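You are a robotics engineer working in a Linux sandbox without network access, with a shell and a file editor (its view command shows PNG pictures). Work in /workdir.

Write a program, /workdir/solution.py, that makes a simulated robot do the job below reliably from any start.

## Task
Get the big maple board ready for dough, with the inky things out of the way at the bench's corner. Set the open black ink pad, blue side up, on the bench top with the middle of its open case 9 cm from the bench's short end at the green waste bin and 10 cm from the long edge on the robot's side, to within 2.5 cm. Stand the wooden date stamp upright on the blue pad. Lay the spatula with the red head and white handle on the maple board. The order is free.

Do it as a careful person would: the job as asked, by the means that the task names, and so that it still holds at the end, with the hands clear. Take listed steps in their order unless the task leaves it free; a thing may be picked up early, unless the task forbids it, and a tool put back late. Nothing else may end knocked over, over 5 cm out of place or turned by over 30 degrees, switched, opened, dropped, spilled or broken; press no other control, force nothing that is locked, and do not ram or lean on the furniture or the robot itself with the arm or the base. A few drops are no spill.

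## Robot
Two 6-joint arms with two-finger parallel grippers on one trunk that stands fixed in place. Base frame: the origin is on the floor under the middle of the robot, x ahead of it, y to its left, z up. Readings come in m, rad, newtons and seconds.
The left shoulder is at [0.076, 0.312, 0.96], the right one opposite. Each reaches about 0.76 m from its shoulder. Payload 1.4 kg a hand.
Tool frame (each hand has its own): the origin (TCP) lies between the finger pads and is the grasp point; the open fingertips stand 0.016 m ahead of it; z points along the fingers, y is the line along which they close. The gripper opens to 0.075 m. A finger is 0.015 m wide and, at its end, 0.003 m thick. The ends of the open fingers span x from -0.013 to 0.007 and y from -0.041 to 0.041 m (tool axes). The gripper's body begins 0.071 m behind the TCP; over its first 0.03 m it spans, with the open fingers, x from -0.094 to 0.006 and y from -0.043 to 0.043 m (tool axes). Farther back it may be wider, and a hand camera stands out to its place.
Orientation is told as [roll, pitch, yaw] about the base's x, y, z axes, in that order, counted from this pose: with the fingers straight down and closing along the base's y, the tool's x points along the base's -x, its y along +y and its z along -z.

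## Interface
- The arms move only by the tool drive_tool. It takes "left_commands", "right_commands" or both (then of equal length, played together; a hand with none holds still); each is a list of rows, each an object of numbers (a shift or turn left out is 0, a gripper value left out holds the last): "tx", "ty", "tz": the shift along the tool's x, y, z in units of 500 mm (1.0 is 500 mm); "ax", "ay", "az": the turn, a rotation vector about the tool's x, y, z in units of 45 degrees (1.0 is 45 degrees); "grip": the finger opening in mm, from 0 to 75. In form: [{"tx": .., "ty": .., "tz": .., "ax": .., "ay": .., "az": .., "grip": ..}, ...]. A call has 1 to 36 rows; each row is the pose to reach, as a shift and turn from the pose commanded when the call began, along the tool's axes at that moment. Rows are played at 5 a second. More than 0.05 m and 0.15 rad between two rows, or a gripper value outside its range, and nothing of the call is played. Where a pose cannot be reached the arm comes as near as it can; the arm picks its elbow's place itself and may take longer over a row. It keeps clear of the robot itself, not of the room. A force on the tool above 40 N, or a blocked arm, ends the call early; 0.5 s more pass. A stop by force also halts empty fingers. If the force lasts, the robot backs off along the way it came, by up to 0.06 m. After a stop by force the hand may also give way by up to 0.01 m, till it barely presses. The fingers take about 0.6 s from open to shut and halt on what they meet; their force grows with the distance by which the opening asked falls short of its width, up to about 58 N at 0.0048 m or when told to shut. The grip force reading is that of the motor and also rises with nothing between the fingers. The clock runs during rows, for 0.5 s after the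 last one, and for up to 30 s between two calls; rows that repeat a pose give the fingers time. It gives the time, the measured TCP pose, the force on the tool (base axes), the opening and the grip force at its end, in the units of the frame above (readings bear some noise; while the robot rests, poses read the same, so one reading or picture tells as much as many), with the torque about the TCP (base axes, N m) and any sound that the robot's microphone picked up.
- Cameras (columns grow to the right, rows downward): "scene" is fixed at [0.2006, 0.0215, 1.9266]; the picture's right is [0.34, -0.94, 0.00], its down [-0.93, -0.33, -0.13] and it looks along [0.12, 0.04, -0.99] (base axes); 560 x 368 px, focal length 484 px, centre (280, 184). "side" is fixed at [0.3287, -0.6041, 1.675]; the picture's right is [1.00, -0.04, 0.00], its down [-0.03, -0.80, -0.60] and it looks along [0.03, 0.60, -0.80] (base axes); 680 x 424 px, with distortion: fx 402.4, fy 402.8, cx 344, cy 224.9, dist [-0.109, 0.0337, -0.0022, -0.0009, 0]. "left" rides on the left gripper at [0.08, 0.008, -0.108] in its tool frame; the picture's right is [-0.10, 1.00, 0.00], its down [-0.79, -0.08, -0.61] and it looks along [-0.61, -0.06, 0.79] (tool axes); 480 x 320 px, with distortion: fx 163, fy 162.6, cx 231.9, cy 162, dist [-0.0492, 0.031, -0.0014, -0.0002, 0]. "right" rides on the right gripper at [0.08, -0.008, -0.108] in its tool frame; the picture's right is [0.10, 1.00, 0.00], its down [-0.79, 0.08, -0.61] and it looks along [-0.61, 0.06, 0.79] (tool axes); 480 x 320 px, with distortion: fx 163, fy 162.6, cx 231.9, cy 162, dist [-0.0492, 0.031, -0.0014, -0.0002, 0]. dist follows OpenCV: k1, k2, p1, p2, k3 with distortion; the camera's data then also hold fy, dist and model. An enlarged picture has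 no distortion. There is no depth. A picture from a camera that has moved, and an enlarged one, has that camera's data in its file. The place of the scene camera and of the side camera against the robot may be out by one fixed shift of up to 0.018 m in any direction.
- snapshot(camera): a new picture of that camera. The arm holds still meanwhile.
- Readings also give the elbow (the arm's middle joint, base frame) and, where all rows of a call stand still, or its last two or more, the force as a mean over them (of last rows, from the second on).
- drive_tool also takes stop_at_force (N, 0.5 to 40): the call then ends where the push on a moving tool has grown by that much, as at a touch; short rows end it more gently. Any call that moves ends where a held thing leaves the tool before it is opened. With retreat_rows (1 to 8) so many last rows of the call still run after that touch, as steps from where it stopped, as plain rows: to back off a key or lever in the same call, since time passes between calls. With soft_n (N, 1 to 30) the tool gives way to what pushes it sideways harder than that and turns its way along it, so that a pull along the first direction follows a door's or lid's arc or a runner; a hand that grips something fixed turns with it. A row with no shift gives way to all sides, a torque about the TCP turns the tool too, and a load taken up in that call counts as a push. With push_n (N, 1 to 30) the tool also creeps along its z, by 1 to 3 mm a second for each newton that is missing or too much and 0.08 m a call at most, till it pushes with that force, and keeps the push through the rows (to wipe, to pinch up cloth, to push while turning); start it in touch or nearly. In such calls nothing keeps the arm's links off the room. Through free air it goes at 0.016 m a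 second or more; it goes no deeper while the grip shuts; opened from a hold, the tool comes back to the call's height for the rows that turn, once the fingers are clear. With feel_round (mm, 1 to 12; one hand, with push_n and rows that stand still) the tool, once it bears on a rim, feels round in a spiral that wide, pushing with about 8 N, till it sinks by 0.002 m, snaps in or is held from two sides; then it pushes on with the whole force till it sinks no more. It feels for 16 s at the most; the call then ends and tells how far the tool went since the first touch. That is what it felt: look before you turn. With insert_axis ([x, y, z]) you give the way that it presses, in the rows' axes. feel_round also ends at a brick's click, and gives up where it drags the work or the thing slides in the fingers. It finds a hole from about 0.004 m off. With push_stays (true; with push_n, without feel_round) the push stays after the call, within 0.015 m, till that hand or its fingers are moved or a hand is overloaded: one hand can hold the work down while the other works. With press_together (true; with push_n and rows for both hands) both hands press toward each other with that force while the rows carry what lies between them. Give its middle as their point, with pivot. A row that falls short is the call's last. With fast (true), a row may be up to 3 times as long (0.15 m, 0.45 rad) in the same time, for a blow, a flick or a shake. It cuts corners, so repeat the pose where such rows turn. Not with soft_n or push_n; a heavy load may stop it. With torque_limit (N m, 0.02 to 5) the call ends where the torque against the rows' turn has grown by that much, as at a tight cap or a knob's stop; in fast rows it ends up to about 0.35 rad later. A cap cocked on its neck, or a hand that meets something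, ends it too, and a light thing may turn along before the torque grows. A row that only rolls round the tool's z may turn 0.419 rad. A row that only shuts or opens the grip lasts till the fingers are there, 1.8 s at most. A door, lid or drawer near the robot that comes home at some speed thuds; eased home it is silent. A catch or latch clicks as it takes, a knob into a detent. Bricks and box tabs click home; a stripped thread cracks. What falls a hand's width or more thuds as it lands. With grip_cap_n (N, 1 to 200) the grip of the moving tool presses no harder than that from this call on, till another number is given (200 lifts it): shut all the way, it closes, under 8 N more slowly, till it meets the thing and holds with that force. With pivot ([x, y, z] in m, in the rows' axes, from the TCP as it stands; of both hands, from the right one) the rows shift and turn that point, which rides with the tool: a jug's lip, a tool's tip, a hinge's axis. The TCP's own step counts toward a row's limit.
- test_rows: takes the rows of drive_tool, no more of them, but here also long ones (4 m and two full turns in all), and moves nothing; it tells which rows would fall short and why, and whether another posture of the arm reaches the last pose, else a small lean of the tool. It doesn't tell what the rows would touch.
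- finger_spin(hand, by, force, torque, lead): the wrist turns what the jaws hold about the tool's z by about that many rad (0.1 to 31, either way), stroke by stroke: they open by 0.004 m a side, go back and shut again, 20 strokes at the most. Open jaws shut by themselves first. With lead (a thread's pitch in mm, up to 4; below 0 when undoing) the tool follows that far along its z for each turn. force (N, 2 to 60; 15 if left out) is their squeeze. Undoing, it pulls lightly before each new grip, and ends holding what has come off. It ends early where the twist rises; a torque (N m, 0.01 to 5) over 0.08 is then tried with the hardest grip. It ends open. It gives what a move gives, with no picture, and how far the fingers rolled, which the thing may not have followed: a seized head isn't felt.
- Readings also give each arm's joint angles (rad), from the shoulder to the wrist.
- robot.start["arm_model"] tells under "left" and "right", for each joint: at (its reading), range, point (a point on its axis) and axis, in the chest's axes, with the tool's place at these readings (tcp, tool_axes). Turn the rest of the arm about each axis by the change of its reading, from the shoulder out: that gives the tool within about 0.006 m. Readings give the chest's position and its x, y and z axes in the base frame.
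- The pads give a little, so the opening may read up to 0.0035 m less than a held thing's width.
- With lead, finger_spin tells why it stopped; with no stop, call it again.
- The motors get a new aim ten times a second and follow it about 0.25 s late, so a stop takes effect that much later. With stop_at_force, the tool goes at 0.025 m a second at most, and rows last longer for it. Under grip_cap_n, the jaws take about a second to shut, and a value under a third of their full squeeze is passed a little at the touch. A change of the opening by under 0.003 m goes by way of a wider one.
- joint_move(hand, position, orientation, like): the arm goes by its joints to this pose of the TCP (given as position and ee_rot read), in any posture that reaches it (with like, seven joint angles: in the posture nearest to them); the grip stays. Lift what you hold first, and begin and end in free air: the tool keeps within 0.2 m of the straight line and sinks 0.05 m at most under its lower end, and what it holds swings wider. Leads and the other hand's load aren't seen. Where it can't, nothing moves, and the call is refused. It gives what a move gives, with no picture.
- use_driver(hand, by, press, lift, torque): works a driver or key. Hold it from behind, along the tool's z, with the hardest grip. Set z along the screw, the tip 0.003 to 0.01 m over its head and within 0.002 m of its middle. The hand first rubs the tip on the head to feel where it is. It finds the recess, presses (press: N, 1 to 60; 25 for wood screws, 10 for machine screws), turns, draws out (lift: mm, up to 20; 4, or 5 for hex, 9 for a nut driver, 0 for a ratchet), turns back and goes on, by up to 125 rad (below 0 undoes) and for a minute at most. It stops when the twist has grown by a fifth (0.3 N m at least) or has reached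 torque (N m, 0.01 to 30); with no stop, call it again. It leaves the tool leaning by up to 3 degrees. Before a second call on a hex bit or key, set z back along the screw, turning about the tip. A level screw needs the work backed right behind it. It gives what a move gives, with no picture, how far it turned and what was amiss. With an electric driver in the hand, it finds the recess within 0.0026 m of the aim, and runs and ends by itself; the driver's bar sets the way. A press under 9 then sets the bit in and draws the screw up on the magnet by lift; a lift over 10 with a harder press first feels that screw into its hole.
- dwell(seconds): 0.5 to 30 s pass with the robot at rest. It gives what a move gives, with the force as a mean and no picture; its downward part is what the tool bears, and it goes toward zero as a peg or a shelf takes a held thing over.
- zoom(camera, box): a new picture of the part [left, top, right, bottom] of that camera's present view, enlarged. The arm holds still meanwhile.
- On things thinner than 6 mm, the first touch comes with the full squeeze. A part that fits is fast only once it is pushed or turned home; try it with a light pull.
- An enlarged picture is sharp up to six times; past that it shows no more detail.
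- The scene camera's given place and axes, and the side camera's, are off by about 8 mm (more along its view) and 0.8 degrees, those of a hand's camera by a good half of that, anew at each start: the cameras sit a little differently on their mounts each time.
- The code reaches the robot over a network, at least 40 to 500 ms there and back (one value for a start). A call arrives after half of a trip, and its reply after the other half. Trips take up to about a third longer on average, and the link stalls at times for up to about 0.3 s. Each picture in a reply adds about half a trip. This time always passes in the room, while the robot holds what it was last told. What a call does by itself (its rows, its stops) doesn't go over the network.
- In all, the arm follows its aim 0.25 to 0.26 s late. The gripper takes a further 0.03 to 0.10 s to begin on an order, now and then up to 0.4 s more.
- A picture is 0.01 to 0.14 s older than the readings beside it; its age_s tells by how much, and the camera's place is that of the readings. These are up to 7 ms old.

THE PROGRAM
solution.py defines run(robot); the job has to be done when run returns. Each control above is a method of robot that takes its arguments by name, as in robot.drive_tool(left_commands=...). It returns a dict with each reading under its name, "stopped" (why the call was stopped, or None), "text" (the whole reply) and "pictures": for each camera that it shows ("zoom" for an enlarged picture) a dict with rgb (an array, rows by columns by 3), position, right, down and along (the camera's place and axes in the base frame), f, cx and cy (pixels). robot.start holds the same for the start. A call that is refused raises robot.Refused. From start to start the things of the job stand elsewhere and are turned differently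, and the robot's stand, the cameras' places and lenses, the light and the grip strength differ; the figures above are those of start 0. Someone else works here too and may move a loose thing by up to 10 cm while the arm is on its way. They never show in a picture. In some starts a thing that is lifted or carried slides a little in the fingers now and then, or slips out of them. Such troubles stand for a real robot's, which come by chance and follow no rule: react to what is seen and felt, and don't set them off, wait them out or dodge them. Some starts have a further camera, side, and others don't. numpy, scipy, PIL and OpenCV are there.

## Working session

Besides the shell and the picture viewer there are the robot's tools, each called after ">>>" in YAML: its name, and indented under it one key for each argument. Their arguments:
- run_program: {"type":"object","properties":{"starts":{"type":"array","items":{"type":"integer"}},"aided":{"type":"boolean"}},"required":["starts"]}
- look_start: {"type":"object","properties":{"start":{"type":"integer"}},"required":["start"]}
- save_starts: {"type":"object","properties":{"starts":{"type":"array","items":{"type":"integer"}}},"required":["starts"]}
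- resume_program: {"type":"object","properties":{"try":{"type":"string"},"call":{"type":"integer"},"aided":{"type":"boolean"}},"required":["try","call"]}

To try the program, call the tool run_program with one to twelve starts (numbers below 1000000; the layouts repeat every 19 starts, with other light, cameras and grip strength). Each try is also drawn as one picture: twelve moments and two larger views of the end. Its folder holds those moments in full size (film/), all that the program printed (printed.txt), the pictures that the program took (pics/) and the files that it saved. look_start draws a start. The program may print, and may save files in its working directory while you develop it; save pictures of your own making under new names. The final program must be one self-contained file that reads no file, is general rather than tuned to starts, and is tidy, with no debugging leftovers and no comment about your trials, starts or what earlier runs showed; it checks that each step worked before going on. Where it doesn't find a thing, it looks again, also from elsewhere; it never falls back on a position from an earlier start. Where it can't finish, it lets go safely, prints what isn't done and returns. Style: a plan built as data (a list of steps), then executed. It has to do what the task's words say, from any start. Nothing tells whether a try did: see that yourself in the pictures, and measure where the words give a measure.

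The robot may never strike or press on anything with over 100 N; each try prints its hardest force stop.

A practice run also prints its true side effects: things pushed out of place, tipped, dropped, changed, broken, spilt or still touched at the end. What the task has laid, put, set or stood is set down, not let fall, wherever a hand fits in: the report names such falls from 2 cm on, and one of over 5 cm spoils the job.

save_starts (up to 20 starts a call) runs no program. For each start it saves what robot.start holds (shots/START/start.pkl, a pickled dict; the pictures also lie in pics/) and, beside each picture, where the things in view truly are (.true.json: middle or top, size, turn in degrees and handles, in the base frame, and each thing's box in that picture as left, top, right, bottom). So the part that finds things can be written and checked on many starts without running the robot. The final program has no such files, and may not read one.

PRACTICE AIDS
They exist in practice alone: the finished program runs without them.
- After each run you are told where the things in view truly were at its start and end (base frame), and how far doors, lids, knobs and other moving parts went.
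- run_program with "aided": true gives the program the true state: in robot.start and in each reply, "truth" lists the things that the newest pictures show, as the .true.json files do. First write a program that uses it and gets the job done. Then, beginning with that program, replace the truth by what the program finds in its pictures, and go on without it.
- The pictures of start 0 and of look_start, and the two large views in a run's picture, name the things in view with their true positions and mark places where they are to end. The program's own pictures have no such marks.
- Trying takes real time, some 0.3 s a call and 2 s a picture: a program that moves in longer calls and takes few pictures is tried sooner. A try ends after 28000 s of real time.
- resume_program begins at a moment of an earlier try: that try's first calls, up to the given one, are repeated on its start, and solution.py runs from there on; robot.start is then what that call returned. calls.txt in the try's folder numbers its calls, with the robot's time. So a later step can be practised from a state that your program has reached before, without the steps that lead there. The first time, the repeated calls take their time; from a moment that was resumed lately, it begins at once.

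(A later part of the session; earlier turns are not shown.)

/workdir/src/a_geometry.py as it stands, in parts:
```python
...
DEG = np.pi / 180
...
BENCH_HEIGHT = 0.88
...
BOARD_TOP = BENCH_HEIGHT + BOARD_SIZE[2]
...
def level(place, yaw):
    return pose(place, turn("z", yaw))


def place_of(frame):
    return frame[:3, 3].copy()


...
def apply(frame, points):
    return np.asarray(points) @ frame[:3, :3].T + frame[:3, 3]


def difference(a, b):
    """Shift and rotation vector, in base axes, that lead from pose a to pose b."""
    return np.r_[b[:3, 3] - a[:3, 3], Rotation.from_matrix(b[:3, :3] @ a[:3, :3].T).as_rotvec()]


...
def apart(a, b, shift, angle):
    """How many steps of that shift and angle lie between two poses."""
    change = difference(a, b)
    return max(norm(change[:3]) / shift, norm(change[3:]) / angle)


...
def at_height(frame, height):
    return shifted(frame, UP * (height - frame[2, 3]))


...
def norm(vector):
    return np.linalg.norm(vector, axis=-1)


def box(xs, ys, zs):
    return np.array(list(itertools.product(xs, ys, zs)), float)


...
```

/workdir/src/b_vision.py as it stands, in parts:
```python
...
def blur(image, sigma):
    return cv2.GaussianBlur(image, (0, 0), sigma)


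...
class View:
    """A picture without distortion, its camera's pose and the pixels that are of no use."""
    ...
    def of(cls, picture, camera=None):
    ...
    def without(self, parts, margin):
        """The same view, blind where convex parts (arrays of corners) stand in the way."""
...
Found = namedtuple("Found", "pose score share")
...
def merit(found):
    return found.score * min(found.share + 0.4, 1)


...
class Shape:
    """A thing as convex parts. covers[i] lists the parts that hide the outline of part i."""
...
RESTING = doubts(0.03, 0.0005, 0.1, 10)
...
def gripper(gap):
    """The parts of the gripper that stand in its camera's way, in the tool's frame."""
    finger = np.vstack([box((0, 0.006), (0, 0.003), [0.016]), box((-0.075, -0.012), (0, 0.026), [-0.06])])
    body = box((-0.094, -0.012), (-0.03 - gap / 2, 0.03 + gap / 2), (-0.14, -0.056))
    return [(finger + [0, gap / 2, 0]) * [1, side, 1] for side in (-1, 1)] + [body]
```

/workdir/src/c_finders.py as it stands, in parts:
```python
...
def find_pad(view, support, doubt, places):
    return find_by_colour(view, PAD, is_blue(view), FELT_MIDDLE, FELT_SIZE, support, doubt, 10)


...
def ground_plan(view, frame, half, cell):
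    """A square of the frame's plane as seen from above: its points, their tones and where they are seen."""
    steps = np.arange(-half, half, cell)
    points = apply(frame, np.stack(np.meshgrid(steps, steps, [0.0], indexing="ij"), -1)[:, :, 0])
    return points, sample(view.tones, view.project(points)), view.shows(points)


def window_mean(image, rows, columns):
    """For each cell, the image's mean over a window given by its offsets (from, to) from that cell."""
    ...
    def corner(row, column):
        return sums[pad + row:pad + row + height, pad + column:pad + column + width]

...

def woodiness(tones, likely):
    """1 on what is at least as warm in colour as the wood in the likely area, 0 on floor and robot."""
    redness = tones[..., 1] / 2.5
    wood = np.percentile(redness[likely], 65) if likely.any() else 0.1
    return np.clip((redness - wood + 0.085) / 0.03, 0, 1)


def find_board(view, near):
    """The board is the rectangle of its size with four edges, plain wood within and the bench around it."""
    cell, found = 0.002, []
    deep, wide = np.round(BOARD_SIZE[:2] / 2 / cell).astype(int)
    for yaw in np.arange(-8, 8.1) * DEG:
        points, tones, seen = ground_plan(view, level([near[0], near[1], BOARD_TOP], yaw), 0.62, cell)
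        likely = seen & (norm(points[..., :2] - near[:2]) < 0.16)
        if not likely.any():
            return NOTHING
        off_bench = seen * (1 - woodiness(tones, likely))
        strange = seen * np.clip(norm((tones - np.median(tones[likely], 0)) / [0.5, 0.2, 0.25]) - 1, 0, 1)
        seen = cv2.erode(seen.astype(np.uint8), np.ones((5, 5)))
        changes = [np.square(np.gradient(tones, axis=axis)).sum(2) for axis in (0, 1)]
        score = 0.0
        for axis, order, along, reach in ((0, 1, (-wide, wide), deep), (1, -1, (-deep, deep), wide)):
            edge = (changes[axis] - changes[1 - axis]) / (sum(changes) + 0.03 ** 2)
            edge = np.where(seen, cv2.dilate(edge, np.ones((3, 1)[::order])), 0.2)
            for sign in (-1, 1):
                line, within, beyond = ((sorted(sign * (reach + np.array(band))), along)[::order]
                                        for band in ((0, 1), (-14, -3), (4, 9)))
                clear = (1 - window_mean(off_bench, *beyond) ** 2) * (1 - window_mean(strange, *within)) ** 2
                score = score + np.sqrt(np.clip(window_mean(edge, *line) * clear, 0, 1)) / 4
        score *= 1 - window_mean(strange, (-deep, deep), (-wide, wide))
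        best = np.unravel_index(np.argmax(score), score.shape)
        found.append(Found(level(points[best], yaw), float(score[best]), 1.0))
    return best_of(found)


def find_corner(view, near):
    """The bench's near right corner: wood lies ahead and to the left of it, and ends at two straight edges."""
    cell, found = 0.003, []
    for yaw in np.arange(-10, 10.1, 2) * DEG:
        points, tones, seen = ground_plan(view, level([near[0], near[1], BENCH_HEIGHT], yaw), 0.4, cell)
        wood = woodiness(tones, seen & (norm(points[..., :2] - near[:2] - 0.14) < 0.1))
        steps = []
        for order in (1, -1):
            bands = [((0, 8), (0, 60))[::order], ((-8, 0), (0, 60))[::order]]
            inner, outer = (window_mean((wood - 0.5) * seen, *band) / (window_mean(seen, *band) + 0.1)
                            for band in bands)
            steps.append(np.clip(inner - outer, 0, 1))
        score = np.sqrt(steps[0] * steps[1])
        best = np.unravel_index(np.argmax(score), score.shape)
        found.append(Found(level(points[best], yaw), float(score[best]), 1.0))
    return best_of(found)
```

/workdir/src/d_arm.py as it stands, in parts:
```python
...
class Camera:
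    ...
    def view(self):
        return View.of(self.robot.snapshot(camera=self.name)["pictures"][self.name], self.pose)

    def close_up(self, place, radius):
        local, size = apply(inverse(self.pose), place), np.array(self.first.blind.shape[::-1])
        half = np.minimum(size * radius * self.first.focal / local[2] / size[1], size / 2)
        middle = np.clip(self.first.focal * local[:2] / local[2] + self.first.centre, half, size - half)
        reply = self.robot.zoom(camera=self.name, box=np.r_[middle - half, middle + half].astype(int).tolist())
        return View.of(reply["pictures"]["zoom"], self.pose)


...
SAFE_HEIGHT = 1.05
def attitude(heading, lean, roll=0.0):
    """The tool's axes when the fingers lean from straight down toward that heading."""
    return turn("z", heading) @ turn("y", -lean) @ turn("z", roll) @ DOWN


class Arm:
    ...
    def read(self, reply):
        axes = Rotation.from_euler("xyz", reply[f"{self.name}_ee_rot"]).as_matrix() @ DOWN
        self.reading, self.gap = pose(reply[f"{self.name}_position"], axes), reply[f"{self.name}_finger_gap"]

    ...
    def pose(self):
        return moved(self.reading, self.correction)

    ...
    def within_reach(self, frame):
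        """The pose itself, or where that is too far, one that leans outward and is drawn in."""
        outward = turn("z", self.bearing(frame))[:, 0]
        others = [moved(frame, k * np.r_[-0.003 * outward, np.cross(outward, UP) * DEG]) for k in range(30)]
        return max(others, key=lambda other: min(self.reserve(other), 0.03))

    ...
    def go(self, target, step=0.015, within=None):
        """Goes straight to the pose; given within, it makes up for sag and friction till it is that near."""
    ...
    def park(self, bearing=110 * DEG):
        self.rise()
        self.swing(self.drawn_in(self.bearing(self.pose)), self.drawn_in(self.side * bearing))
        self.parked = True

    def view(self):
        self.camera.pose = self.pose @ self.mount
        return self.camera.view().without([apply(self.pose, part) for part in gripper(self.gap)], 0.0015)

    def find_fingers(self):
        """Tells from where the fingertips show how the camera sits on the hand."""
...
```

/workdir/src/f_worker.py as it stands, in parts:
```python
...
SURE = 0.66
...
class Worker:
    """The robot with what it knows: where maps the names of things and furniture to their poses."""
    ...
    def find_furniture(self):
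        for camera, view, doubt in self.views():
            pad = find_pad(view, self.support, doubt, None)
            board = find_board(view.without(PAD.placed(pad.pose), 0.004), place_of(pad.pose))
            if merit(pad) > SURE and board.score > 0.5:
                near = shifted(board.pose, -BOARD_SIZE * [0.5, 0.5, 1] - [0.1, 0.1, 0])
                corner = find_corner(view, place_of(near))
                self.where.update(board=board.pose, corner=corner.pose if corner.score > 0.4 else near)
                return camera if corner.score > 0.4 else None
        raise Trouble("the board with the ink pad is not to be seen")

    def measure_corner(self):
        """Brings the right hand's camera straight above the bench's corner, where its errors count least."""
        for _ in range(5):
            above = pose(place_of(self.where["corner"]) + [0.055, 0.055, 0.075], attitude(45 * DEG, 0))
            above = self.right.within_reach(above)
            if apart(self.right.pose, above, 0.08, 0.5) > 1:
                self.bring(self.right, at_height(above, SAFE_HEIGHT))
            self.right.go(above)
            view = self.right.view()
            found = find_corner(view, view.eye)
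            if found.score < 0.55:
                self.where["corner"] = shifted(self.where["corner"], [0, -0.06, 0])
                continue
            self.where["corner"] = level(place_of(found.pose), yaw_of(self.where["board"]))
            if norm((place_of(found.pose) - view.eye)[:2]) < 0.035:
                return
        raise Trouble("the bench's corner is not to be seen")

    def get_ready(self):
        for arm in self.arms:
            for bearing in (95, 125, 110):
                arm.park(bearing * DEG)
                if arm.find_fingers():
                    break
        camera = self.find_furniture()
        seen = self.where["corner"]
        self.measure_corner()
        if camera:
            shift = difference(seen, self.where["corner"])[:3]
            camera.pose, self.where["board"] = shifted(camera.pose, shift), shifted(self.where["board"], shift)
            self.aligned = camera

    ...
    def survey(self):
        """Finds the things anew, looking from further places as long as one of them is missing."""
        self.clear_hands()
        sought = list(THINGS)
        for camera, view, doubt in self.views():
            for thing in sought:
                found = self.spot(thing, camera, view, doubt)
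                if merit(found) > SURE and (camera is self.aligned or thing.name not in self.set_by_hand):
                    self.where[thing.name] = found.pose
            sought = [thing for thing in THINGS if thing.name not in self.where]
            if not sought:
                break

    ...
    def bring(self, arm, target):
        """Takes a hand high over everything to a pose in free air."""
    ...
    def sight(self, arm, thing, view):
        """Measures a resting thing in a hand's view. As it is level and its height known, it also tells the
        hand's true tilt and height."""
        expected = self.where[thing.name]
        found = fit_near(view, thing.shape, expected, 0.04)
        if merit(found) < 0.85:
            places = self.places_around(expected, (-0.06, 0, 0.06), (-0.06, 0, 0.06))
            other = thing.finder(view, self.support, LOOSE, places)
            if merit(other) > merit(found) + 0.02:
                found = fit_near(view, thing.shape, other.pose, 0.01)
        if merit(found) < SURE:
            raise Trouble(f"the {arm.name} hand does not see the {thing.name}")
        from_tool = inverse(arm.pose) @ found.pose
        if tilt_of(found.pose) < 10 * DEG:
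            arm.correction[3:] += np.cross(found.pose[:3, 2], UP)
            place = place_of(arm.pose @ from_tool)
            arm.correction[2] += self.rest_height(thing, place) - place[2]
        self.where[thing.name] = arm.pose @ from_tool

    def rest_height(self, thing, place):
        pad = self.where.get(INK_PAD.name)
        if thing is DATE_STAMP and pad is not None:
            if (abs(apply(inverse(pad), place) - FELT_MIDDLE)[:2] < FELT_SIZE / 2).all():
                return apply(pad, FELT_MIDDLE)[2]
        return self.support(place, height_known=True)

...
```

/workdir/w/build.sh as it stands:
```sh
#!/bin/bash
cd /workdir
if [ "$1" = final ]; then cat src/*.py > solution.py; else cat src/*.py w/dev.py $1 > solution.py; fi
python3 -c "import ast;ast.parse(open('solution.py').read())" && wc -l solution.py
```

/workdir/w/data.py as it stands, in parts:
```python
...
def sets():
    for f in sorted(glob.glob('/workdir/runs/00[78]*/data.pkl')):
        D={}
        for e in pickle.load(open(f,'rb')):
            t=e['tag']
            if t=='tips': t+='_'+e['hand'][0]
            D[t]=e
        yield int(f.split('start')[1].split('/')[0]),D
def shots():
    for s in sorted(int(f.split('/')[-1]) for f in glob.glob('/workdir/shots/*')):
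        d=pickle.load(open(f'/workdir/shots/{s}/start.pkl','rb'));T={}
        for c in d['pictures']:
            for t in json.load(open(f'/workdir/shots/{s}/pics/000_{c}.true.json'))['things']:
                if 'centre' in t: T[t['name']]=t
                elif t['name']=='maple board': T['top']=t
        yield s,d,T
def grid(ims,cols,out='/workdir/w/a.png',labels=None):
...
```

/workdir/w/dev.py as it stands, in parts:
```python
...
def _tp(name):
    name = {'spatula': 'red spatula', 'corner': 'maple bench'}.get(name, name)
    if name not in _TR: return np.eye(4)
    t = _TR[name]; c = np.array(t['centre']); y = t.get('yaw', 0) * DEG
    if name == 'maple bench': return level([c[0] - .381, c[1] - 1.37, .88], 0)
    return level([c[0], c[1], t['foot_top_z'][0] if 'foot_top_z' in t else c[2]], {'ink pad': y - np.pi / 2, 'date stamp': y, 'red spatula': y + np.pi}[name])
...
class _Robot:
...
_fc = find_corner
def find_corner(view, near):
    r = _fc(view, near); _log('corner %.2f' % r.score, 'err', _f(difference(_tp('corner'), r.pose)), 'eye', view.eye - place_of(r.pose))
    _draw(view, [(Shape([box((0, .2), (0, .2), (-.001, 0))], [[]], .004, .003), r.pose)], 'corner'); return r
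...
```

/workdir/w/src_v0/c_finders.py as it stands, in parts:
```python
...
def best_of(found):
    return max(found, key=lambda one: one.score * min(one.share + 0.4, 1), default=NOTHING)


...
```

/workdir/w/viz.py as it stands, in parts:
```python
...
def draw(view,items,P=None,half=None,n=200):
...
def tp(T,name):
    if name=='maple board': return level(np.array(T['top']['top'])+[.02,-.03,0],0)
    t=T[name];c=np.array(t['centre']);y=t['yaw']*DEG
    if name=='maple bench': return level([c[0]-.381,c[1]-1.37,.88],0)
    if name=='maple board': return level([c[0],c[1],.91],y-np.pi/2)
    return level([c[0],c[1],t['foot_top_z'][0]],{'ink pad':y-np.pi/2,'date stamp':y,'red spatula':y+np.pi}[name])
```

View /workdir/w/a.png

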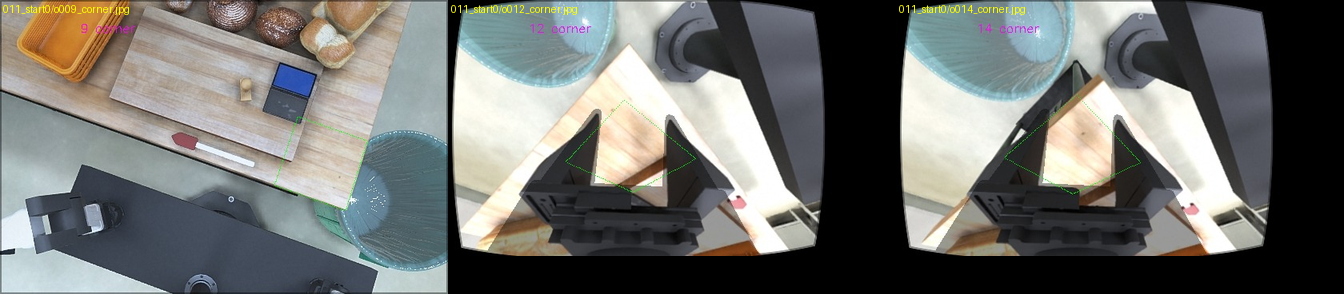

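```bash
cd /workdir && cat > w/x1.py <<'E'
def run(robot):
    R=_Robot(robot);W=Worker(R);D=[]
    for a in W.arms:
        a.park(125*DEG);a.find_fingers()
    C=place_of(_tp('corner'));a=W.right;rng=np.random.default_rng()
    for k in range(3):
        off=np.r_[rng.uniform(-.035,.035,2),0]*(k>0)
        above=a.within_reach(pose(C+off+[.055,.055,.075],attitude(45*DEG,0)))
        if k==0: W.bring(a,at_height(above,SAFE_HEIGHT))
        a.go(above);v=a.view();D.append(('raw',(v.rgb,v.camera,v.focal,v.centre,v.blind),C))
        if k==0:
            v=a.camera.close_up(C+[.03,.03,0],.09).without([apply(a.pose, part) for part in gripper(a.gap)], 0.0015);D.append(('zoom',(v.rgb,v.camera,v.focal,v.centre,v.blind),C))
    pickle.dump(D,open('corner.pkl','wb'))
E
w/build.sh w/x1.py
```

```text
1249 solution.py
```

>>> run_program:
  starts: [0,7,9,12,25,33,46,51]
  aided: true

```text
start 0: the program ran to its end; ended at 26 s after 14 calls; force stops 0; side effects: none; picture: runs/012_start0/film.png
truly, at the start (base frame, m): ink pad middle [0.534, -0.049, 0.918], turned 90.0 degrees; maple bench middle [0.669, 1.07, 0.44], turned 90.0 degrees; date stamp middle [0.502, 0.067, 0.949], turned 21.0 degrees; ink pad top [0.57, -0.049, 0.924], turned 90.0 degrees; red spatula middle [0.32, 0.097, 0.884], turned -90.0 degrees; maple board top [0.484, 0.179, 0.91], turned 90.0 degrees; proofing basket middle [0.513, 0.551, 0.971], turned 80.0 degrees; proofing basket middle [0.513, 0.55, 0.952], turned 80.0 degrees; proofing basket middle [0.513, 0.55, 0.932], turned 80.0 degrees; proofing basket middle [0.513, 0.55, 0.913], turned 80.0 degrees; measuring jug middle [0.4, 0.84, 0.952], turned 110.0 degrees; maple board middle [0.504, 0.149, 0.895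], turned 90.0 degrees; small white loaf middle [0.692, -0.098, 0.924]
truly, at the end (base frame, m): ink pad middle [0.534, -0.049, 0.918], turned 90.0 degrees; maple bench middle [0.669, 1.07, 0.44], turned 90.0 degrees; date stamp middle [0.502, 0.067, 0.949], turned 21.0 degrees; ink pad top [0.57, -0.049, 0.924], turned 90.0 degrees; red spatula middle [0.32, 0.097, 0.884], turned -90.0 degrees; maple board top [0.484, 0.179, 0.91], turned 90.0 degrees; small white loaf middle [0.692, -0.098, 0.924]; maple board middle [0.504, 0.149, 0.895], turned 90.0 degrees

start 7: the program ran to its end; ended at 25 s after 14 calls; force stops 0; side effects: none; picture: runs/012_start7/film.png
truly, at the start (base frame, m): ink pad middle [0.645, -0.126, 0.918], turned 90.0 degrees; maple bench middle [0.819, 0.97, 0.44], turned 90.0 degrees; date stamp middle [0.745, -0.018, 0.949], turned -102.0 degrees; ink pad top [0.681, -0.126, 0.924], turned 90.0 degrees; red spatula middle [0.461, 0.267, 0.884], turned 89.0 degrees; maple board top [0.634, 0.079, 0.91], turned 90.0 degrees; proofing basket middle [0.663, 0.45, 0.913], turned 80.0 degrees; proofing basket middle [0.663, 0.45, 0.932], turned 80.0 degrees; proofing basket middle [0.663, 0.45, 0.952], turned 80.0 degrees; proofing basket middle [0.663, 0.451, 0.971], turned 80.0 degrees; maple board middle [0.654, 0.049, 0.895], turned 90.0 degrees
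truly, at the end (base frame, m): ink pad middle [0.645, -0.126, 0.918], turned 90.0 degrees; maple bench middle [0.819, 0.97, 0.44], turned 90.0 degrees; date stamp middle [0.745, -0.018, 0.949], turned -102.0 degrees; ink pad top [0.681, -0.126, 0.924], turned 90.0 degrees; red spatula middle [0.461, 0.267, 0.884], turned 89.0 degrees; maple board top [0.634, 0.079, 0.91], turned 90.0 degrees; small white loaf middle [0.842, -0.198, 0.924]; maple board middle [0.654, 0.049, 0.895], turned 90.0 degrees

start 9: the program ran to its end; ended at 26 s after 14 calls; force stops 0; side effects: none; picture: runs/012_start9/film.png
truly, at the start (base frame, m): ink pad middle [0.502, -0.084, 0.918], turned 90.0 degrees; maple bench middle [0.719, 0.97, 0.44], turned 90.0 degrees; date stamp middle [0.643, -0.087, 0.949], turned 82.0 degrees; ink pad top [0.538, -0.084, 0.924], turned 90.0 degrees; red spatula middle [0.366, 0.297, 0.884], turned 86.0 degrees; maple board top [0.534, 0.079, 0.91], turned 90.0 degrees; proofing basket middle [0.563, 0.45, 0.913], turned 80.0 degrees; proofing basket middle [0.563, 0.45, 0.932], turned 80.0 degrees; proofing basket middle [0.563, 0.45, 0.952], turned 80.0 degrees; proofing basket middle [0.563, 0.451, 0.971], turned 80.0 degrees; maple board middle [0.554, 0.049, 0.895], turned 90.0 degrees
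truly, at the end (base frame, m): ink pad middle [0.502, -0.084, 0.918], turned 90.0 degrees; maple bench middle [0.719, 0.97, 0.44], turned 90.0 degrees; date stamp middle [0.643, -0.087, 0.949], turned 82.0 degrees; ink pad top [0.538, -0.084, 0.924], turned 90.0 degrees; red spatula middle [0.366, 0.297, 0.884], turned 86.0 degrees; maple board top [0.534, 0.079, 0.91], turned 90.0 degrees; small white loaf middle [0.742, -0.198, 0.924]; maple board middle [0.554, 0.049, 0.895], turned 90.0 degrees

start 12: the program ran to its end; ended at 28 s after 14 calls; force stops 0; side effects: none; picture: runs/012_start12/film.png
truly, at the start (base frame, m): ink pad middle [0.473, 0.004, 0.918], turned 90.0 degrees; maple bench middle [0.719, 1.12, 0.44], turned 90.0 degrees; date stamp middle [0.643, 0.112, 0.949], turned 21.0 degrees; ink pad top [0.509, 0.004, 0.924], turned 90.0 degrees; red spatula middle [0.37, 0.147, 0.884], turned -90.0 degrees; maple board top [0.534, 0.229, 0.91], turned 90.0 degrees; maple board middle [0.554, 0.199, 0.895], turned 90.0 degrees; proofing basket middle [0.563, 0.6, 0.913], turned 80.0 degrees; proofing basket middle [0.563, 0.6, 0.932], turned 80.0 degrees; proofing basket middle [0.563, 0.6, 0.952], turned 80.0 degrees; proofing basket middle [0.563, 0.601, 0.971], turned 80.0 degrees; small white loaf middle [0.742, -0.048, 0.924]
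truly, at the end (base frame, m): ink pad middle [0.473, 0.004, 0.918], turned 90.0 degrees; maple bench middle [0.719, 1.12, 0.44], turned 90.0 degrees; date stamp middle [0.643, 0.112, 0.949], turned 21.0 degrees; ink pad top [0.509, 0.004, 0.924], turned 90.0 degrees; red spatula middle [0.37, 0.147, 0.884], turned -90.0 degrees; maple board top [0.534, 0.229, 0.91], turned 90.0 degrees; small white loaf middle [0.742, -0.048, 0.924]; maple board middle [0.554, 0.199, 0.895], turned 90.0 degrees

start 25: the program ran to its end; ended at 29 s after 14 calls; force stops 0; side effects: none; picture: runs/012_start25/film.png
truly, at the start (base frame, m): ink pad middle [0.487, 0.088, 0.918], turned 90.0 degrees; maple bench middle [0.719, 1.12, 0.44], turned 90.0 degrees; date stamp middle [0.648, 0.125, 0.949], turned -93.0 degrees; ink pad top [0.523, 0.088, 0.924], turned 90.0 degrees; red spatula middle [0.367, 0.133, 0.884], turned -89.0 degrees; maple board top [0.534, 0.229, 0.91], turned 90.0 degrees; maple board middle [0.554, 0.199, 0.895], turned 90.0 degrees; proofing basket middle [0.563, 0.6, 0.913], turned 80.0 degrees; proofing basket middle [0.563, 0.6, 0.932], turned 80.0 degrees; proofing basket middle [0.563, 0.6, 0.952], turned 80.0 degrees; proofing basket middle [0.563, 0.601, 0.971], turned 80.0 degrees; small white loaf middle [0.742, -0.048, 0.924]
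truly, at the end (base frame, m): ink pad middle [0.487, 0.088, 0.918], turned 90.0 degrees; maple bench middle [0.719, 1.12, 0.44], turned 90.0 degrees; date stamp middle [0.648, 0.125, 0.949], turned -93.0 degrees; ink pad top [0.523, 0.088, 0.924], turned 90.0 degrees; red spatula middle [0.367, 0.133, 0.884], turned -89.0 degrees; maple board top [0.534, 0.229, 0.91], turned 90.0 degrees; small white loaf middle [0.742, -0.048, 0.924]; maple board middle [0.554, 0.199, 0.895], turned 90.0 degrees

start 33: the program ran to its end; ended at 26 s after 14 calls; force stops 0; side effects: none; picture: runs/012_start33/film.png
truly, at the start (base frame, m): ink pad middle [0.521, 0.077, 0.918], turned 90.0 degrees; maple bench middle [0.719, 1.07, 0.44], turned 90.0 degrees; date stamp middle [0.654, 0.033, 0.949], turned -177.0 degrees; ink pad top [0.557, 0.077, 0.924], turned 90.0 degrees; red spatula middle [0.354, 0.045, 0.884], turned -90.0 degrees; maple board top [0.534, 0.179, 0.91], turned 90.0 degrees; maple board middle [0.554, 0.149, 0.895], turned 90.0 degrees; proofing basket middle [0.563, 0.55, 0.913], turned 80.0 degrees; proofing basket middle [0.563, 0.55, 0.932], turned 80.0 degrees; proofing basket middle [0.563, 0.55, 0.952], turned 80.0 degrees; proofing basket middle [0.563, 0.551, 0.971], turned 80.0 degrees
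truly, at the end (base frame, m): ink pad middle [0.521, 0.077, 0.918], turned 90.0 degrees; maple bench middle [0.719, 1.07, 0.44], turned 90.0 degrees; date stamp middle [0.654, 0.033, 0.949], turned -177.0 degrees; ink pad top [0.557, 0.077, 0.924], turned 90.0 degrees; red spatula middle [0.354, 0.045, 0.884], turned -90.0 degrees; maple board top [0.534, 0.179, 0.91], turned 90.0 degrees; small white loaf middle [0.742, -0.098, 0.924]; maple board middle [0.554, 0.149, 0.895], turned 90.0 degrees; small sourdough loaf middle [0.761, 0.033, 0.907]

start 46: the program ran to its end; ended at 27 s after 14 calls; force stops 0; side effects: none; picture: runs/012_start46/film.png
truly, at the start (base frame, m): ink pad middle [0.531, 0.027, 0.918], turned 90.0 degrees; maple bench middle [0.769, 1.12, 0.44], turned 90.0 degrees; date stamp middle [0.693, 0.151, 0.949], turned -142.0 degrees; ink pad top [0.567, 0.027, 0.924], turned 90.0 degrees; red spatula middle [0.42, 0.147, 0.884], turned -90.0 degrees; maple board top [0.584, 0.229, 0.91], turned 90.0 degrees; maple board middle [0.604, 0.199, 0.895], turned 90.0 degrees; proofing basket middle [0.613, 0.6, 0.913], turned 80.0 degrees; proofing basket middle [0.613, 0.6, 0.932], turned 80.0 degrees; proofing basket middle [0.613, 0.6, 0.952], turned 80.0 degrees; proofing basket middle [0.613, 0.601, 0.971], turned 80.0 degrees
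truly, at the end (base frame, m): ink pad middle [0.531, 0.027, 0.918], turned 90.0 degrees; maple bench middle [0.769, 1.12, 0.44], turned 90.0 degrees; date stamp middle [0.693, 0.151, 0.949], turned -142.0 degrees; ink pad top [0.567, 0.027, 0.924], turned 90.0 degrees; red spatula middle [0.42, 0.147, 0.884], turned -90.0 degrees; maple board top [0.584, 0.229, 0.91], turned 90.0 degrees; small white loaf middle [0.792, -0.048, 0.924]; maple board middle [0.604, 0.199, 0.895], turned 90.0 degrees; small sourdough loaf middle [0.811, 0.083, 0.907]

start 51: the program ran to its end; ended at 27 s after 14 calls; force stops 0; side effects: none; picture: runs/012_start51/film.png
truly, at the start (base frame, m): ink pad middle [0.547, -0.141, 0.918], turned 90.0 degrees; maple bench middle [0.769, 0.92, 0.44], turned 90.0 degrees; date stamp middle [0.673, -0.08, 0.949], turned 70.0 degrees; ink pad top [0.583, -0.141, 0.924], turned 90.0 degrees; red spatula middle [0.415, 0.255, 0.884], turned 85.0 degrees; maple board top [0.584, 0.029, 0.91], turned 90.0 degrees; proofing basket middle [0.613, 0.4, 0.913], turned 80.0 degrees; proofing basket middle [0.613, 0.4, 0.932], turned 80.0 degrees; proofing basket middle [0.613, 0.4, 0.952], turned 80.0 degrees; proofing basket middle [0.613, 0.401, 0.971], turned 80.0 degrees; maple board middle [0.604, -0.001, 0.895], turned 90.0 degrees; measuring jug middle [0.5, 0.69, 0.952], turned 110.0 degrees
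truly, at the end (base frame, m): ink pad middle [0.547, -0.141, 0.918], turned 90.0 degrees; maple bench middle [0.769, 0.92, 0.44], turned 90.0 degrees; date stamp middle [0.673, -0.08, 0.949], turned 70.0 degrees; ink pad top [0.583, -0.141, 0.924], turned 90.0 degrees; red spatula middle [0.415, 0.255, 0.884], turned 85.0 degrees; maple board top [0.584, 0.029, 0.91], turned 90.0 degrees; small white loaf middle [0.792, -0.248, 0.924]; maple board middle [0.604, -0.001, 0.895], turned 90.0 degrees
```

```bash
cd /workdir && grep -h -E "fingers|STOP" runs/012*/log.txt; cat > w/t.py <<'E'
from viz import *
ims=[];L=[]
for f in sorted(glob.glob('runs/012*/corner.pkl')):
    for kind,a,C in pickle.load(open(f,'rb'))[:2]:
        v=View(*a);ims+=[cv2.resize(v.rgb,(240,160),interpolation=cv2.INTER_AREA)];L+=[f[14:16]]
    ims.append(cv2.resize(v.red*3+.4,(240,160)));L.append('')
grid(ims,6,labels=L)
E
python3 w/t.py
```

```text
[3] fingers left True 0.63/1.00 [  72.803   10.737 -106.66 ]
[6] fingers right True 0.66/1.00 [  78.419   -8.031 -103.69 ]
[3] fingers left True 0.70/1.00 [  80.511    5.422 -111.699]
[6] fingers right True 0.70/1.00 [  81.795    0.003 -109.349]
[3] fingers left True 0.69/1.00 [  81.041    3.404 -110.337]
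[6] fingers right True 0.57/1.00 [  80.967  -10.975 -104.316]
[3] fingers left True 0.69/1.00 [ 74.905   2.947 -99.315]
[6] fingers right True 0.68/1.00 [  86.68    -5.879 -112.183]
[3] fingers left True 0.68/1.00 [  79.611    3.607 -111.365]
[6] fingers right True 0.64/1.00 [  81.577   -6.792 -118.914]
[3] fingers left True 0.68/1.00 [  72.04     5.281 -106.802]
[6] fingers right True 0.68/1.00 [  71.619   -6.26  -103.807]
[3] fingers left True 0.69/1.00 [  84.38     3.914 -112.797]
[6] fingers right True 0.69/1.00 [  78.196   -5.322 -106.142]
[3] fingers left True 0.66/1.00 [  84.731    9.695 -111.153]
[6] fingers right True 0.68/1.00 [  77.165   -3.924 -100.905]
```

View /workdir/w/a.png

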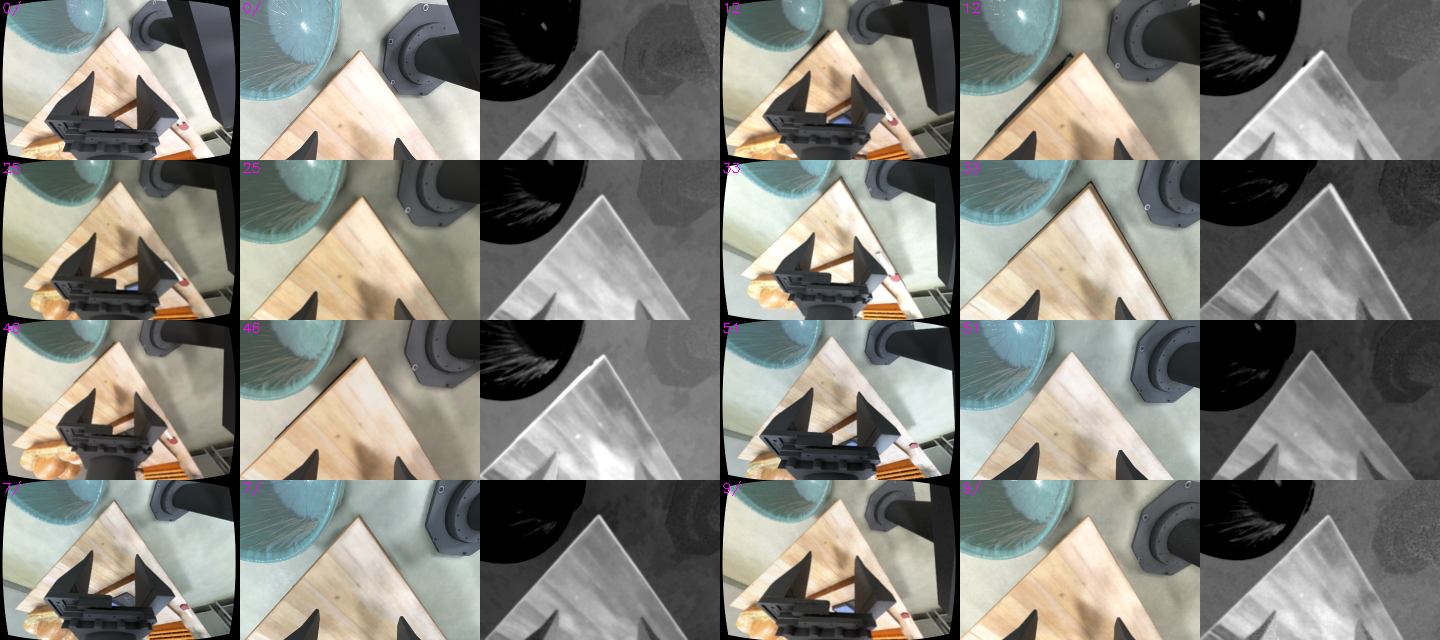

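```bash
cd /workdir && python3 - <<'E'
s=open('src/c_finders.py').read()
a=s.index('def woodiness');b=s.index('def find_board')
s=s[:a]+'''def woodiness(tones, wood, floor):
    """From 0 on the floor and the robot to 1 on the warmer wood; wood and floor mark areas mostly of each."""
    redness = tones[..., 1] / 2.5
    limits = [np.median(redness[area]) + offset for area, offset in ((wood, -0.06), (floor, 0.045)) if area.any()]
    return np.clip((redness - min(limits, default=0.04)) / 0.03 + 0.5, 0, 1)


'''+s[b:]
s=s.replace("woodiness(tones, likely))","woodiness(tones, likely, seen & (points[..., 0] < near[0] - 0.25)))")
s=s.replace('''        wood = woodiness(tones, seen & (norm(points[..., :2] - near[:2] - 0.14) < 0.1))
''','''        ahead = points[..., :2] - near[:2]
        wood = woodiness(tones, seen & (norm(ahead - 0.12) < 0.1), seen & (norm(ahead - [-0.12, 0.1]) < 0.12))
''')
open('src/c_finders.py','w').write(s)
E
cat > w/t.py <<'E'
from viz import *
for f in sorted(glob.glob('runs/012*/corner.pkl')):
    print(f[14:16],end=' ')
    for kind,a,C in pickle.load(open(f,'rb')):
        v=View(*a);r=find_corner(v,v.eye);print(kind,'%.2f'%r.score,((place_of(r.pose)-C)[:2]*1000).round(),'eye',((v.eye-C)[:2]*1000).round(),end=' | ')
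    print()
V=[(s,View.of(d['pictures']['scene']),T) for s,d,T in shots()]+[(s+1000,View.of(D['scene']['pic']),D['scene']['truth']) for s,D in sets()];st=[]
for s,v,T in V:
    p=find_pad(v,lambda p:BOARD_TOP,RESTING,None);e=difference(tp(T,'ink pad'),p.pose)[:3];B=place_of(tp(T,'maple board'))+e
    r=find_corner(v,B-[.244,.365,.03]);er=(place_of(r.pose)-e-place_of(tp(T,'maple bench')))[:2]*1000;st.append([r.score,norm(er),*er,p.score])
    if r.score<.6 or norm(er)>8: print(s,round(r.score,2),er.round(),end=' ; ')
print(np.percentile(st,[0,10,50,90,100],axis=0).round(2))
E
python3 w/t.py
```

```text
0/ raw 0.76 [10.  6.] eye [ 5. -5.] | zoom 0.63 [46. 12.] eye [ 5. -5.] | raw 0.75 [48.  3.] eye [ -7. -22.] | raw 0.83 [ 2. 12.] eye [-28.  15.] | 
12 raw 0.78 [8. 7.] eye [-6. -4.] | zoom 0.77 [8. 7.] eye [-6. -4.] | raw 0.85 [-1. 13.] eye [-33.  11.] | raw 0.90 [ 7. 11.] eye [ 8. 12.] | 
25 raw 0.89 [ 0. -3.] eye [  5. -10.] | zoom 0.86 [ 0. -3.] eye [  5. -10.] | raw 0.84 [ -1. -10.] eye [ 28. -35.] | raw 0.86 [-1. -0.] eye [-0.  1.] | 
33 raw 0.72 [-14.  -4.] eye [-4. -9.] | zoom 0.87 [-11.  -4.] eye [-4. -9.] | raw 0.83 [-10.  -5.] eye [-6. -4.] | raw 0.61 [22. -3.] eye [23. -5.] | 
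46 raw 0.65 [-0. -5.] eye [ 1. -7.] | zoom 0.57 [-3. -2.] eye [ 1. -7.] | raw 0.60 [ 2. -3.] eye [ 9. -5.] | raw 0.59 [31. -0.] eye [11. 19.] | 
51 raw 0.88 [ 9. -5.] eye [7. 1.] | zoom 0.88 [ 9. -5.] eye [7. 1.] | raw 0.86 [  7. -13.] eye [  8. -20.] | raw 0.87 [14. -4.] eye [-4. 28.] | 
7/ raw 0.87 [ 3. -7.] eye [-8. -3.] | zoom 0.86 [ 6. -3.] eye [-8. -3.] | raw 0.90 [ 6. -3.] eye [-5.  1.] | raw 0.87 [ 5. -1.] eye [-9.  3.] | 
9/ raw 0.74 [-5.  3.] eye [ 2. -2.] | zoom 0.75 [-5.  3.] eye [ 2. -2.] | raw 0.84 [-4.  2.] eye [ 6. -3.] | raw 0.87 [-9.  2.] eye [-29.   0.] | 
2 0.54 [ -6. 366.] ; 4 0.63 [-5. -9.] ; 5 0.58 [ 24. -16.] ; 7 0.61 [31. -1.] ; 9 0.52 [ -2. 377.] ; 12 0.85 [-11.  -1.] ; 13 0.6 [ -2. 353.] ; 14 0.74 [-1. 13.] ; 15 0.67 [ -1. 387.] ; 16 0.65 [ -0. 442.] ; 40 0.57 [ -2. 383.] ; 43 0.54 [22. -2.] ; 45 0.53 [-14. 131.] ; 46 0.42 [-223.  447.] ; 47 0.57 [-17.  22.] ; 48 0.61 [-8.  4.] ; 49 0.84 [-8.  8.] ; 51 0.59 [ 1. 18.] ; 52 0.61 [-11.  -1.] ; 53 0.68 [ -1. 408.] ; 54 0.65 [  1. 428.] ; 56 0.59 [ 1. -1.] ; 59 0.58 [ -2. 383.] ; 61 0.68 [  8. -14.] ; 62 0.49 [-10.  39.] ; 64 0.54 [52.  5.] ; 66 0.57 [  0. 360.] ; 67 0.62 [-2. -9.] ; 68 0.84 [-8. -1.] ; 70 0.62 [  1. 355.] ; 72 0.65 [ -7. 399.] ; 74 0.71 [-14.  24.] ; 76 0.83 [-11.  -1.] ; 77 0.69 [-8. -7.] ; 78 0.6 [13. -4.] ; 1009 0.58 [-5.  2.] ; 1012 0.83 [-11.  -1.] ; 1022 0.85 [-8. -4.] ; 1033 0.45 [ 1. -3.] ; [[   0.42    0.95 -223.42  -15.68    0.91]
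 [   0.55    2.24  -10.59   -4.      0.92]
 [   0.69    7.14   -2.      2.      0.94]
 [   0.85  381.21    3.24  381.2     0.95]
 [   0.89  499.48   52.    446.73    0.97]]
```

```bash
cd /workdir && python3 - <<'E'
s=open('src/c_finders.py').read()
a=s.index('def find_board')
s=s[:a]+'''def straightness(tones, seen, axis, faint):
    """Near 1 on edges that lie across that axis of a ground plan, and a low guess where nothing is seen."""
    across, along = (np.square(np.gradient(tones, axis=k)).sum(2) for k in (axis, 1 - axis))
    edge = cv2.dilate((across - along) / (across + along + faint ** 2), np.ones((3, 1)[::1 - 2 * axis]))
    return np.where(cv2.erode(seen.astype(np.uint8), np.ones((5, 5))), edge, 0.2)


'''+s[a:]
s=s.replace('''        seen = cv2.erode(seen.astype(np.uint8), np.ones((5, 5)))
        changes = [np.square(np.gradient(tones, axis=axis)).sum(2) for axis in (0, 1)]
''','').replace('''            edge = (changes[axis] - changes[1 - axis]) / (sum(changes) + 0.03 ** 2)
            edge = np.where(seen, cv2.dilate(edge, np.ones((3, 1)[::order])), 0.2)
''','''            edge = straightness(tones, seen, axis, 0.03)
''')
a=s.index('def find_corner')
s=s[:a]+'''def find_corner(view, near, length):
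    """The bench's near right corner: wood lies ahead and to the left of it, and ends at two straight edges."""
    cell, found = 0.002, []
    along = (0, int(length / cell))
    for yaw in np.arange(-8, 8.1) * DEG:
        points, tones, seen = ground_plan(view, level([near[0], near[1], BENCH_HEIGHT], yaw), 0.2 + length, cell)
        ahead = points[..., :2] - near[:2]
        wood = woodiness(tones, seen & (norm(ahead - 0.12) < 0.1), seen & (norm(ahead - [-0.12, 0.1]) < 0.12))
        score = 1.0
        for axis, order in ((0, 1), (1, -1)):
            line, *bands = ((band, along)[::order] for band in ((0, 1), (0, 40), (-15, -2)))
            within, beyond = (window_mean((wood - 0.5) * seen, *band) / (window_mean(seen, *band) + 0.05)
                              for band in bands)
            edge = window_mean(straightness(tones, seen, axis, 0.08), *line)
            score = score * np.sqrt(np.clip(within - beyond, 0, 1) * np.clip(edge, 0, 1))
        best = np.unravel_index(np.argmax(blur(score, 1)), score.shape)
        found.append(Found(level(points[best], yaw), float(np.sqrt(score[best])), 1.0))
    return best_of(found)
'''
open('src/c_finders.py','w').write(s)
E
cat > w/t.py <<'E'
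from viz import *
ims=[];Q=Shape([box((0, .2), (0, .2), (-.001, 0))], [[]], .008, .003)
for f in sorted(glob.glob('runs/012*/corner.pkl')):
    print(f[14:16],end=' ')
    for kind,a,C in pickle.load(open(f,'rb')):
        v=View(*a);r=find_corner(v,v.eye,.13);e=(place_of(r.pose)-C)[:2]*1000;print(kind,'%.2f'%r.score,e.round(),'eye',((v.eye-C)[:2]*1000).round(),end=' | ')
        if norm(e)>17: ims.append(draw(v,[(Q,r.pose)],half=.7))
    print()
V=[(s,View.of(d['pictures']['scene']),T) for s,d,T in shots() if norm(np.array(d['right_position'])[:2]-place_of(tp(T,'maple bench'))[:2])>.17]+[(s+1000,View.of(D['scene']['pic']),D['scene']['truth']) for s,D in sets()];st=[]
for s,v,T in V:
    p=find_pad(v,lambda p:BOARD_TOP,RESTING,None);e=difference(tp(T,'ink pad'),p.pose)[:3];B=place_of(tp(T,'maple board'))+e;t0=time.time()
    r=find_corner(v,B-[.244,.365,.03],.25);er=(place_of(r.pose)-e-place_of(tp(T,'maple bench')))[:2]*1000;st.append([r.score,norm(er),*er,time.time()-t0])
    if r.score<.6 or norm(er)>8: print(s,round(r.score,2),er.round(),end=' ; ');ims.append(draw(v,[(Q,r.pose)],half=.6))
print(len(st),np.percentile(st,[0,10,50,90,100],axis=0).round(2))
grid(ims[:12],4)
E
python3 w/t.py
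```

```text
0/ raw 0.81 [12.  5.] eye [ 5. -5.] | zoom 0.76 [12.  7.] eye [ 5. -5.] | raw 0.69 [10.  1.] eye [ -7. -22.] | raw 0.88 [ 5. 12.] eye [-28.  15.] | 
12 raw 0.87 [8. 8.] eye [-6. -4.] | zoom 0.89 [10.  8.] eye [-6. -4.] | raw 0.86 [ 3. 11.] eye [-33.  11.] | raw 0.90 [ 8. 10.] eye [ 8. 12.] | 
25 raw 0.90 [ 2. -2.] eye [  5. -10.] | zoom 0.93 [ 2. -3.] eye [  5. -10.] | raw 0.90 [  3. -10.] eye [ 28. -35.] | raw 0.91 [ 4. -1.] eye [-0.  1.] | 
33 raw 0.88 [-10.  -5.] eye [-4. -9.] | zoom 0.94 [-10.  -3.] eye [-4. -9.] | raw 0.90 [-10.  -4.] eye [-6. -4.] | raw 0.77 [-7. -5.] eye [23. -5.] | 
46 raw 0.82 [ 1. -3.] eye [ 1. -7.] | zoom 0.80 [ 1. -1.] eye [ 1. -7.] | raw 0.79 [ 1. -1.] eye [ 9. -5.] | raw 0.73 [1. 1.] eye [11. 19.] | 
51 raw 0.88 [11. -6.] eye [7. 1.] | zoom 0.91 [11. -6.] eye [7. 1.] | raw 0.90 [ 10. -12.] eye [  8. -20.] | raw 0.91 [15. -4.] eye [-4. 28.] | 
7/ raw 0.90 [ 4. -5.] eye [-8. -3.] | zoom 0.93 [ 4. -5.] eye [-8. -3.] | raw 0.90 [ 5. -1.] eye [-5.  1.] | raw 0.90 [ 5. -1.] eye [-9.  3.] | 
9/ raw 0.83 [-2.  2.] eye [ 2. -2.] | zoom 0.87 [-2.  2.] eye [ 2. -2.] | raw 0.86 [-0.  1.] eye [ 6. -3.] | raw 0.88 [-7. -1.] eye [-29.   0.] | 
13 0.62 [15. -8.] ; 1012 0.87 [-8. -4.] ; 1025 0.8 [-4.  8.] ; 1033 0.5 [-155.   -8.] ; 16 [[   0.5     0.   -154.85   -8.48    0.73]
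 [   0.62    1.     -7.23   -5.94    0.74]
 [   0.82    4.24   -1.44    0.      0.75]
 [   0.88   13.03    2.      3.78    0.78]
 [   0.9   155.08   14.87    8.      0.86]]
```

View /workdir/w/a.png

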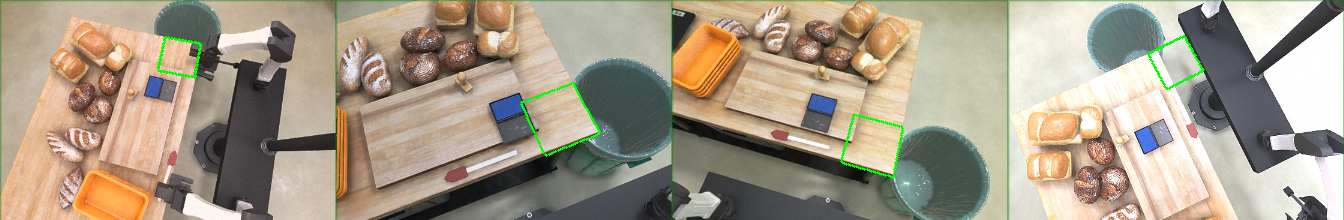

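```bash
cd /workdir && python3 - <<'E'
s=open('src/f_worker.py').read()
s=s.replace("find_corner(view, place_of(near))","find_corner(view, place_of(near), 0.25)").replace("corner.score > 0.4","corner.score > 0.6")
s=s.replace("find_corner(view, view.eye)","find_corner(view, view.eye, 0.13)").replace("found.score < 0.55","found.score < 0.6")
s=s.replace("for bearing in (95, 125, 110):","for bearing in (125, 110, 95):")
s=s.replace('''        if camera:
            shift = difference(seen, self.where["corner"])[:3]
''','''        shift = difference(seen, self.where["corner"])[:3]
        if camera and norm(shift) < 0.08:
''')
s=s.replace('''                if merit(found) > SURE and (camera is self.aligned or thing.name not in self.set_by_hand):
                    self.where[thing.name] = found.pose
''','''                if merit(found) < SURE:
                    continue
                # The hand's own measure stands unless the thing is now clearly elsewhere.
                if thing.name in self.set_by_hand and camera is self.aligned:
                    if apart(found.pose, self.where[thing.name], 0.025, np.inf) > 1:
                        self.set_by_hand.clear()
                if thing.name not in self.set_by_hand:
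                    self.where[thing.name] = found.pose
''')
s=s.replace('''            arm.correction[2] += self.rest_height(thing, place) - place[2]
''','''            arm.correction[2] += self.rest_height(thing, place) - place[2]
            if thing.name in self.set_by_hand:
                arm.correction[:2] += (place_of(expected) - place)[:2]
''')
open('src/f_worker.py','w').write(s)
s=open('w/dev.py').read()
s=s.replace("def find_corner(view, near):\n    r = _fc(view, near)","def find_corner(view, *a):\n    r = _fc(view, *a)")
open('w/dev.py','w').write(s)
E
w/build.sh
```

```text
1248 solution.py
```

>>> run_program:
  starts: [0]
  aided: true

```text
start 0: the program ran to its end; ended at 207 s after 106 calls; force stops 0; side effects: none; picture: runs/013_start0/film.png
truly, at the start (base frame, m): ink pad middle [0.534, -0.049, 0.918], turned 90.0 degrees; maple bench middle [0.669, 1.07, 0.44], turned 90.0 degrees; date stamp middle [0.502, 0.067, 0.949], turned 21.0 degrees; ink pad top [0.57, -0.049, 0.924], turned 90.0 degrees; red spatula middle [0.32, 0.097, 0.884], turned -90.0 degrees; maple board top [0.484, 0.179, 0.91], turned 90.0 degrees; proofing basket middle [0.513, 0.551, 0.971], turned 80.0 degrees; proofing basket middle [0.513, 0.55, 0.952], turned 80.0 degrees; proofing basket middle [0.513, 0.55, 0.932], turned 80.0 degrees; proofing basket middle [0.513, 0.55, 0.913], turned 80.0 degrees; measuring jug middle [0.4, 0.84, 0.952], turned 110.0 degrees; maple board middle [0.504, 0.149, 0.895], turned 90.0 degrees; small white loaf middle [0.692, -0.098, 0.924]
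truly, at the end (base frame, m): ink pad middle [0.403, -0.208, 0.888], turned 87.0 degrees; maple bench middle [0.669, 1.07, 0.44], turned 90.0 degrees; date stamp middle [0.435, -0.21, 0.933], turned -89.0 degrees; ink pad top [0.439, -0.209, 0.894], turned 87.0 degrees; red spatula middle [0.335, 0.049, 0.884], turned -89.0 degrees; maple board top [0.484, 0.179, 0.91], turned 90.0 degrees
Trouble: the spatula has moved
Trouble: no hand can get at the spatula
Trouble: no hand can get at the spatula
Trouble: no hand can get at the spatula
Trouble: no hand can get at the spatula
Trouble: no hand can get at the spatula
Not done: lay the spatula on the maple board
```

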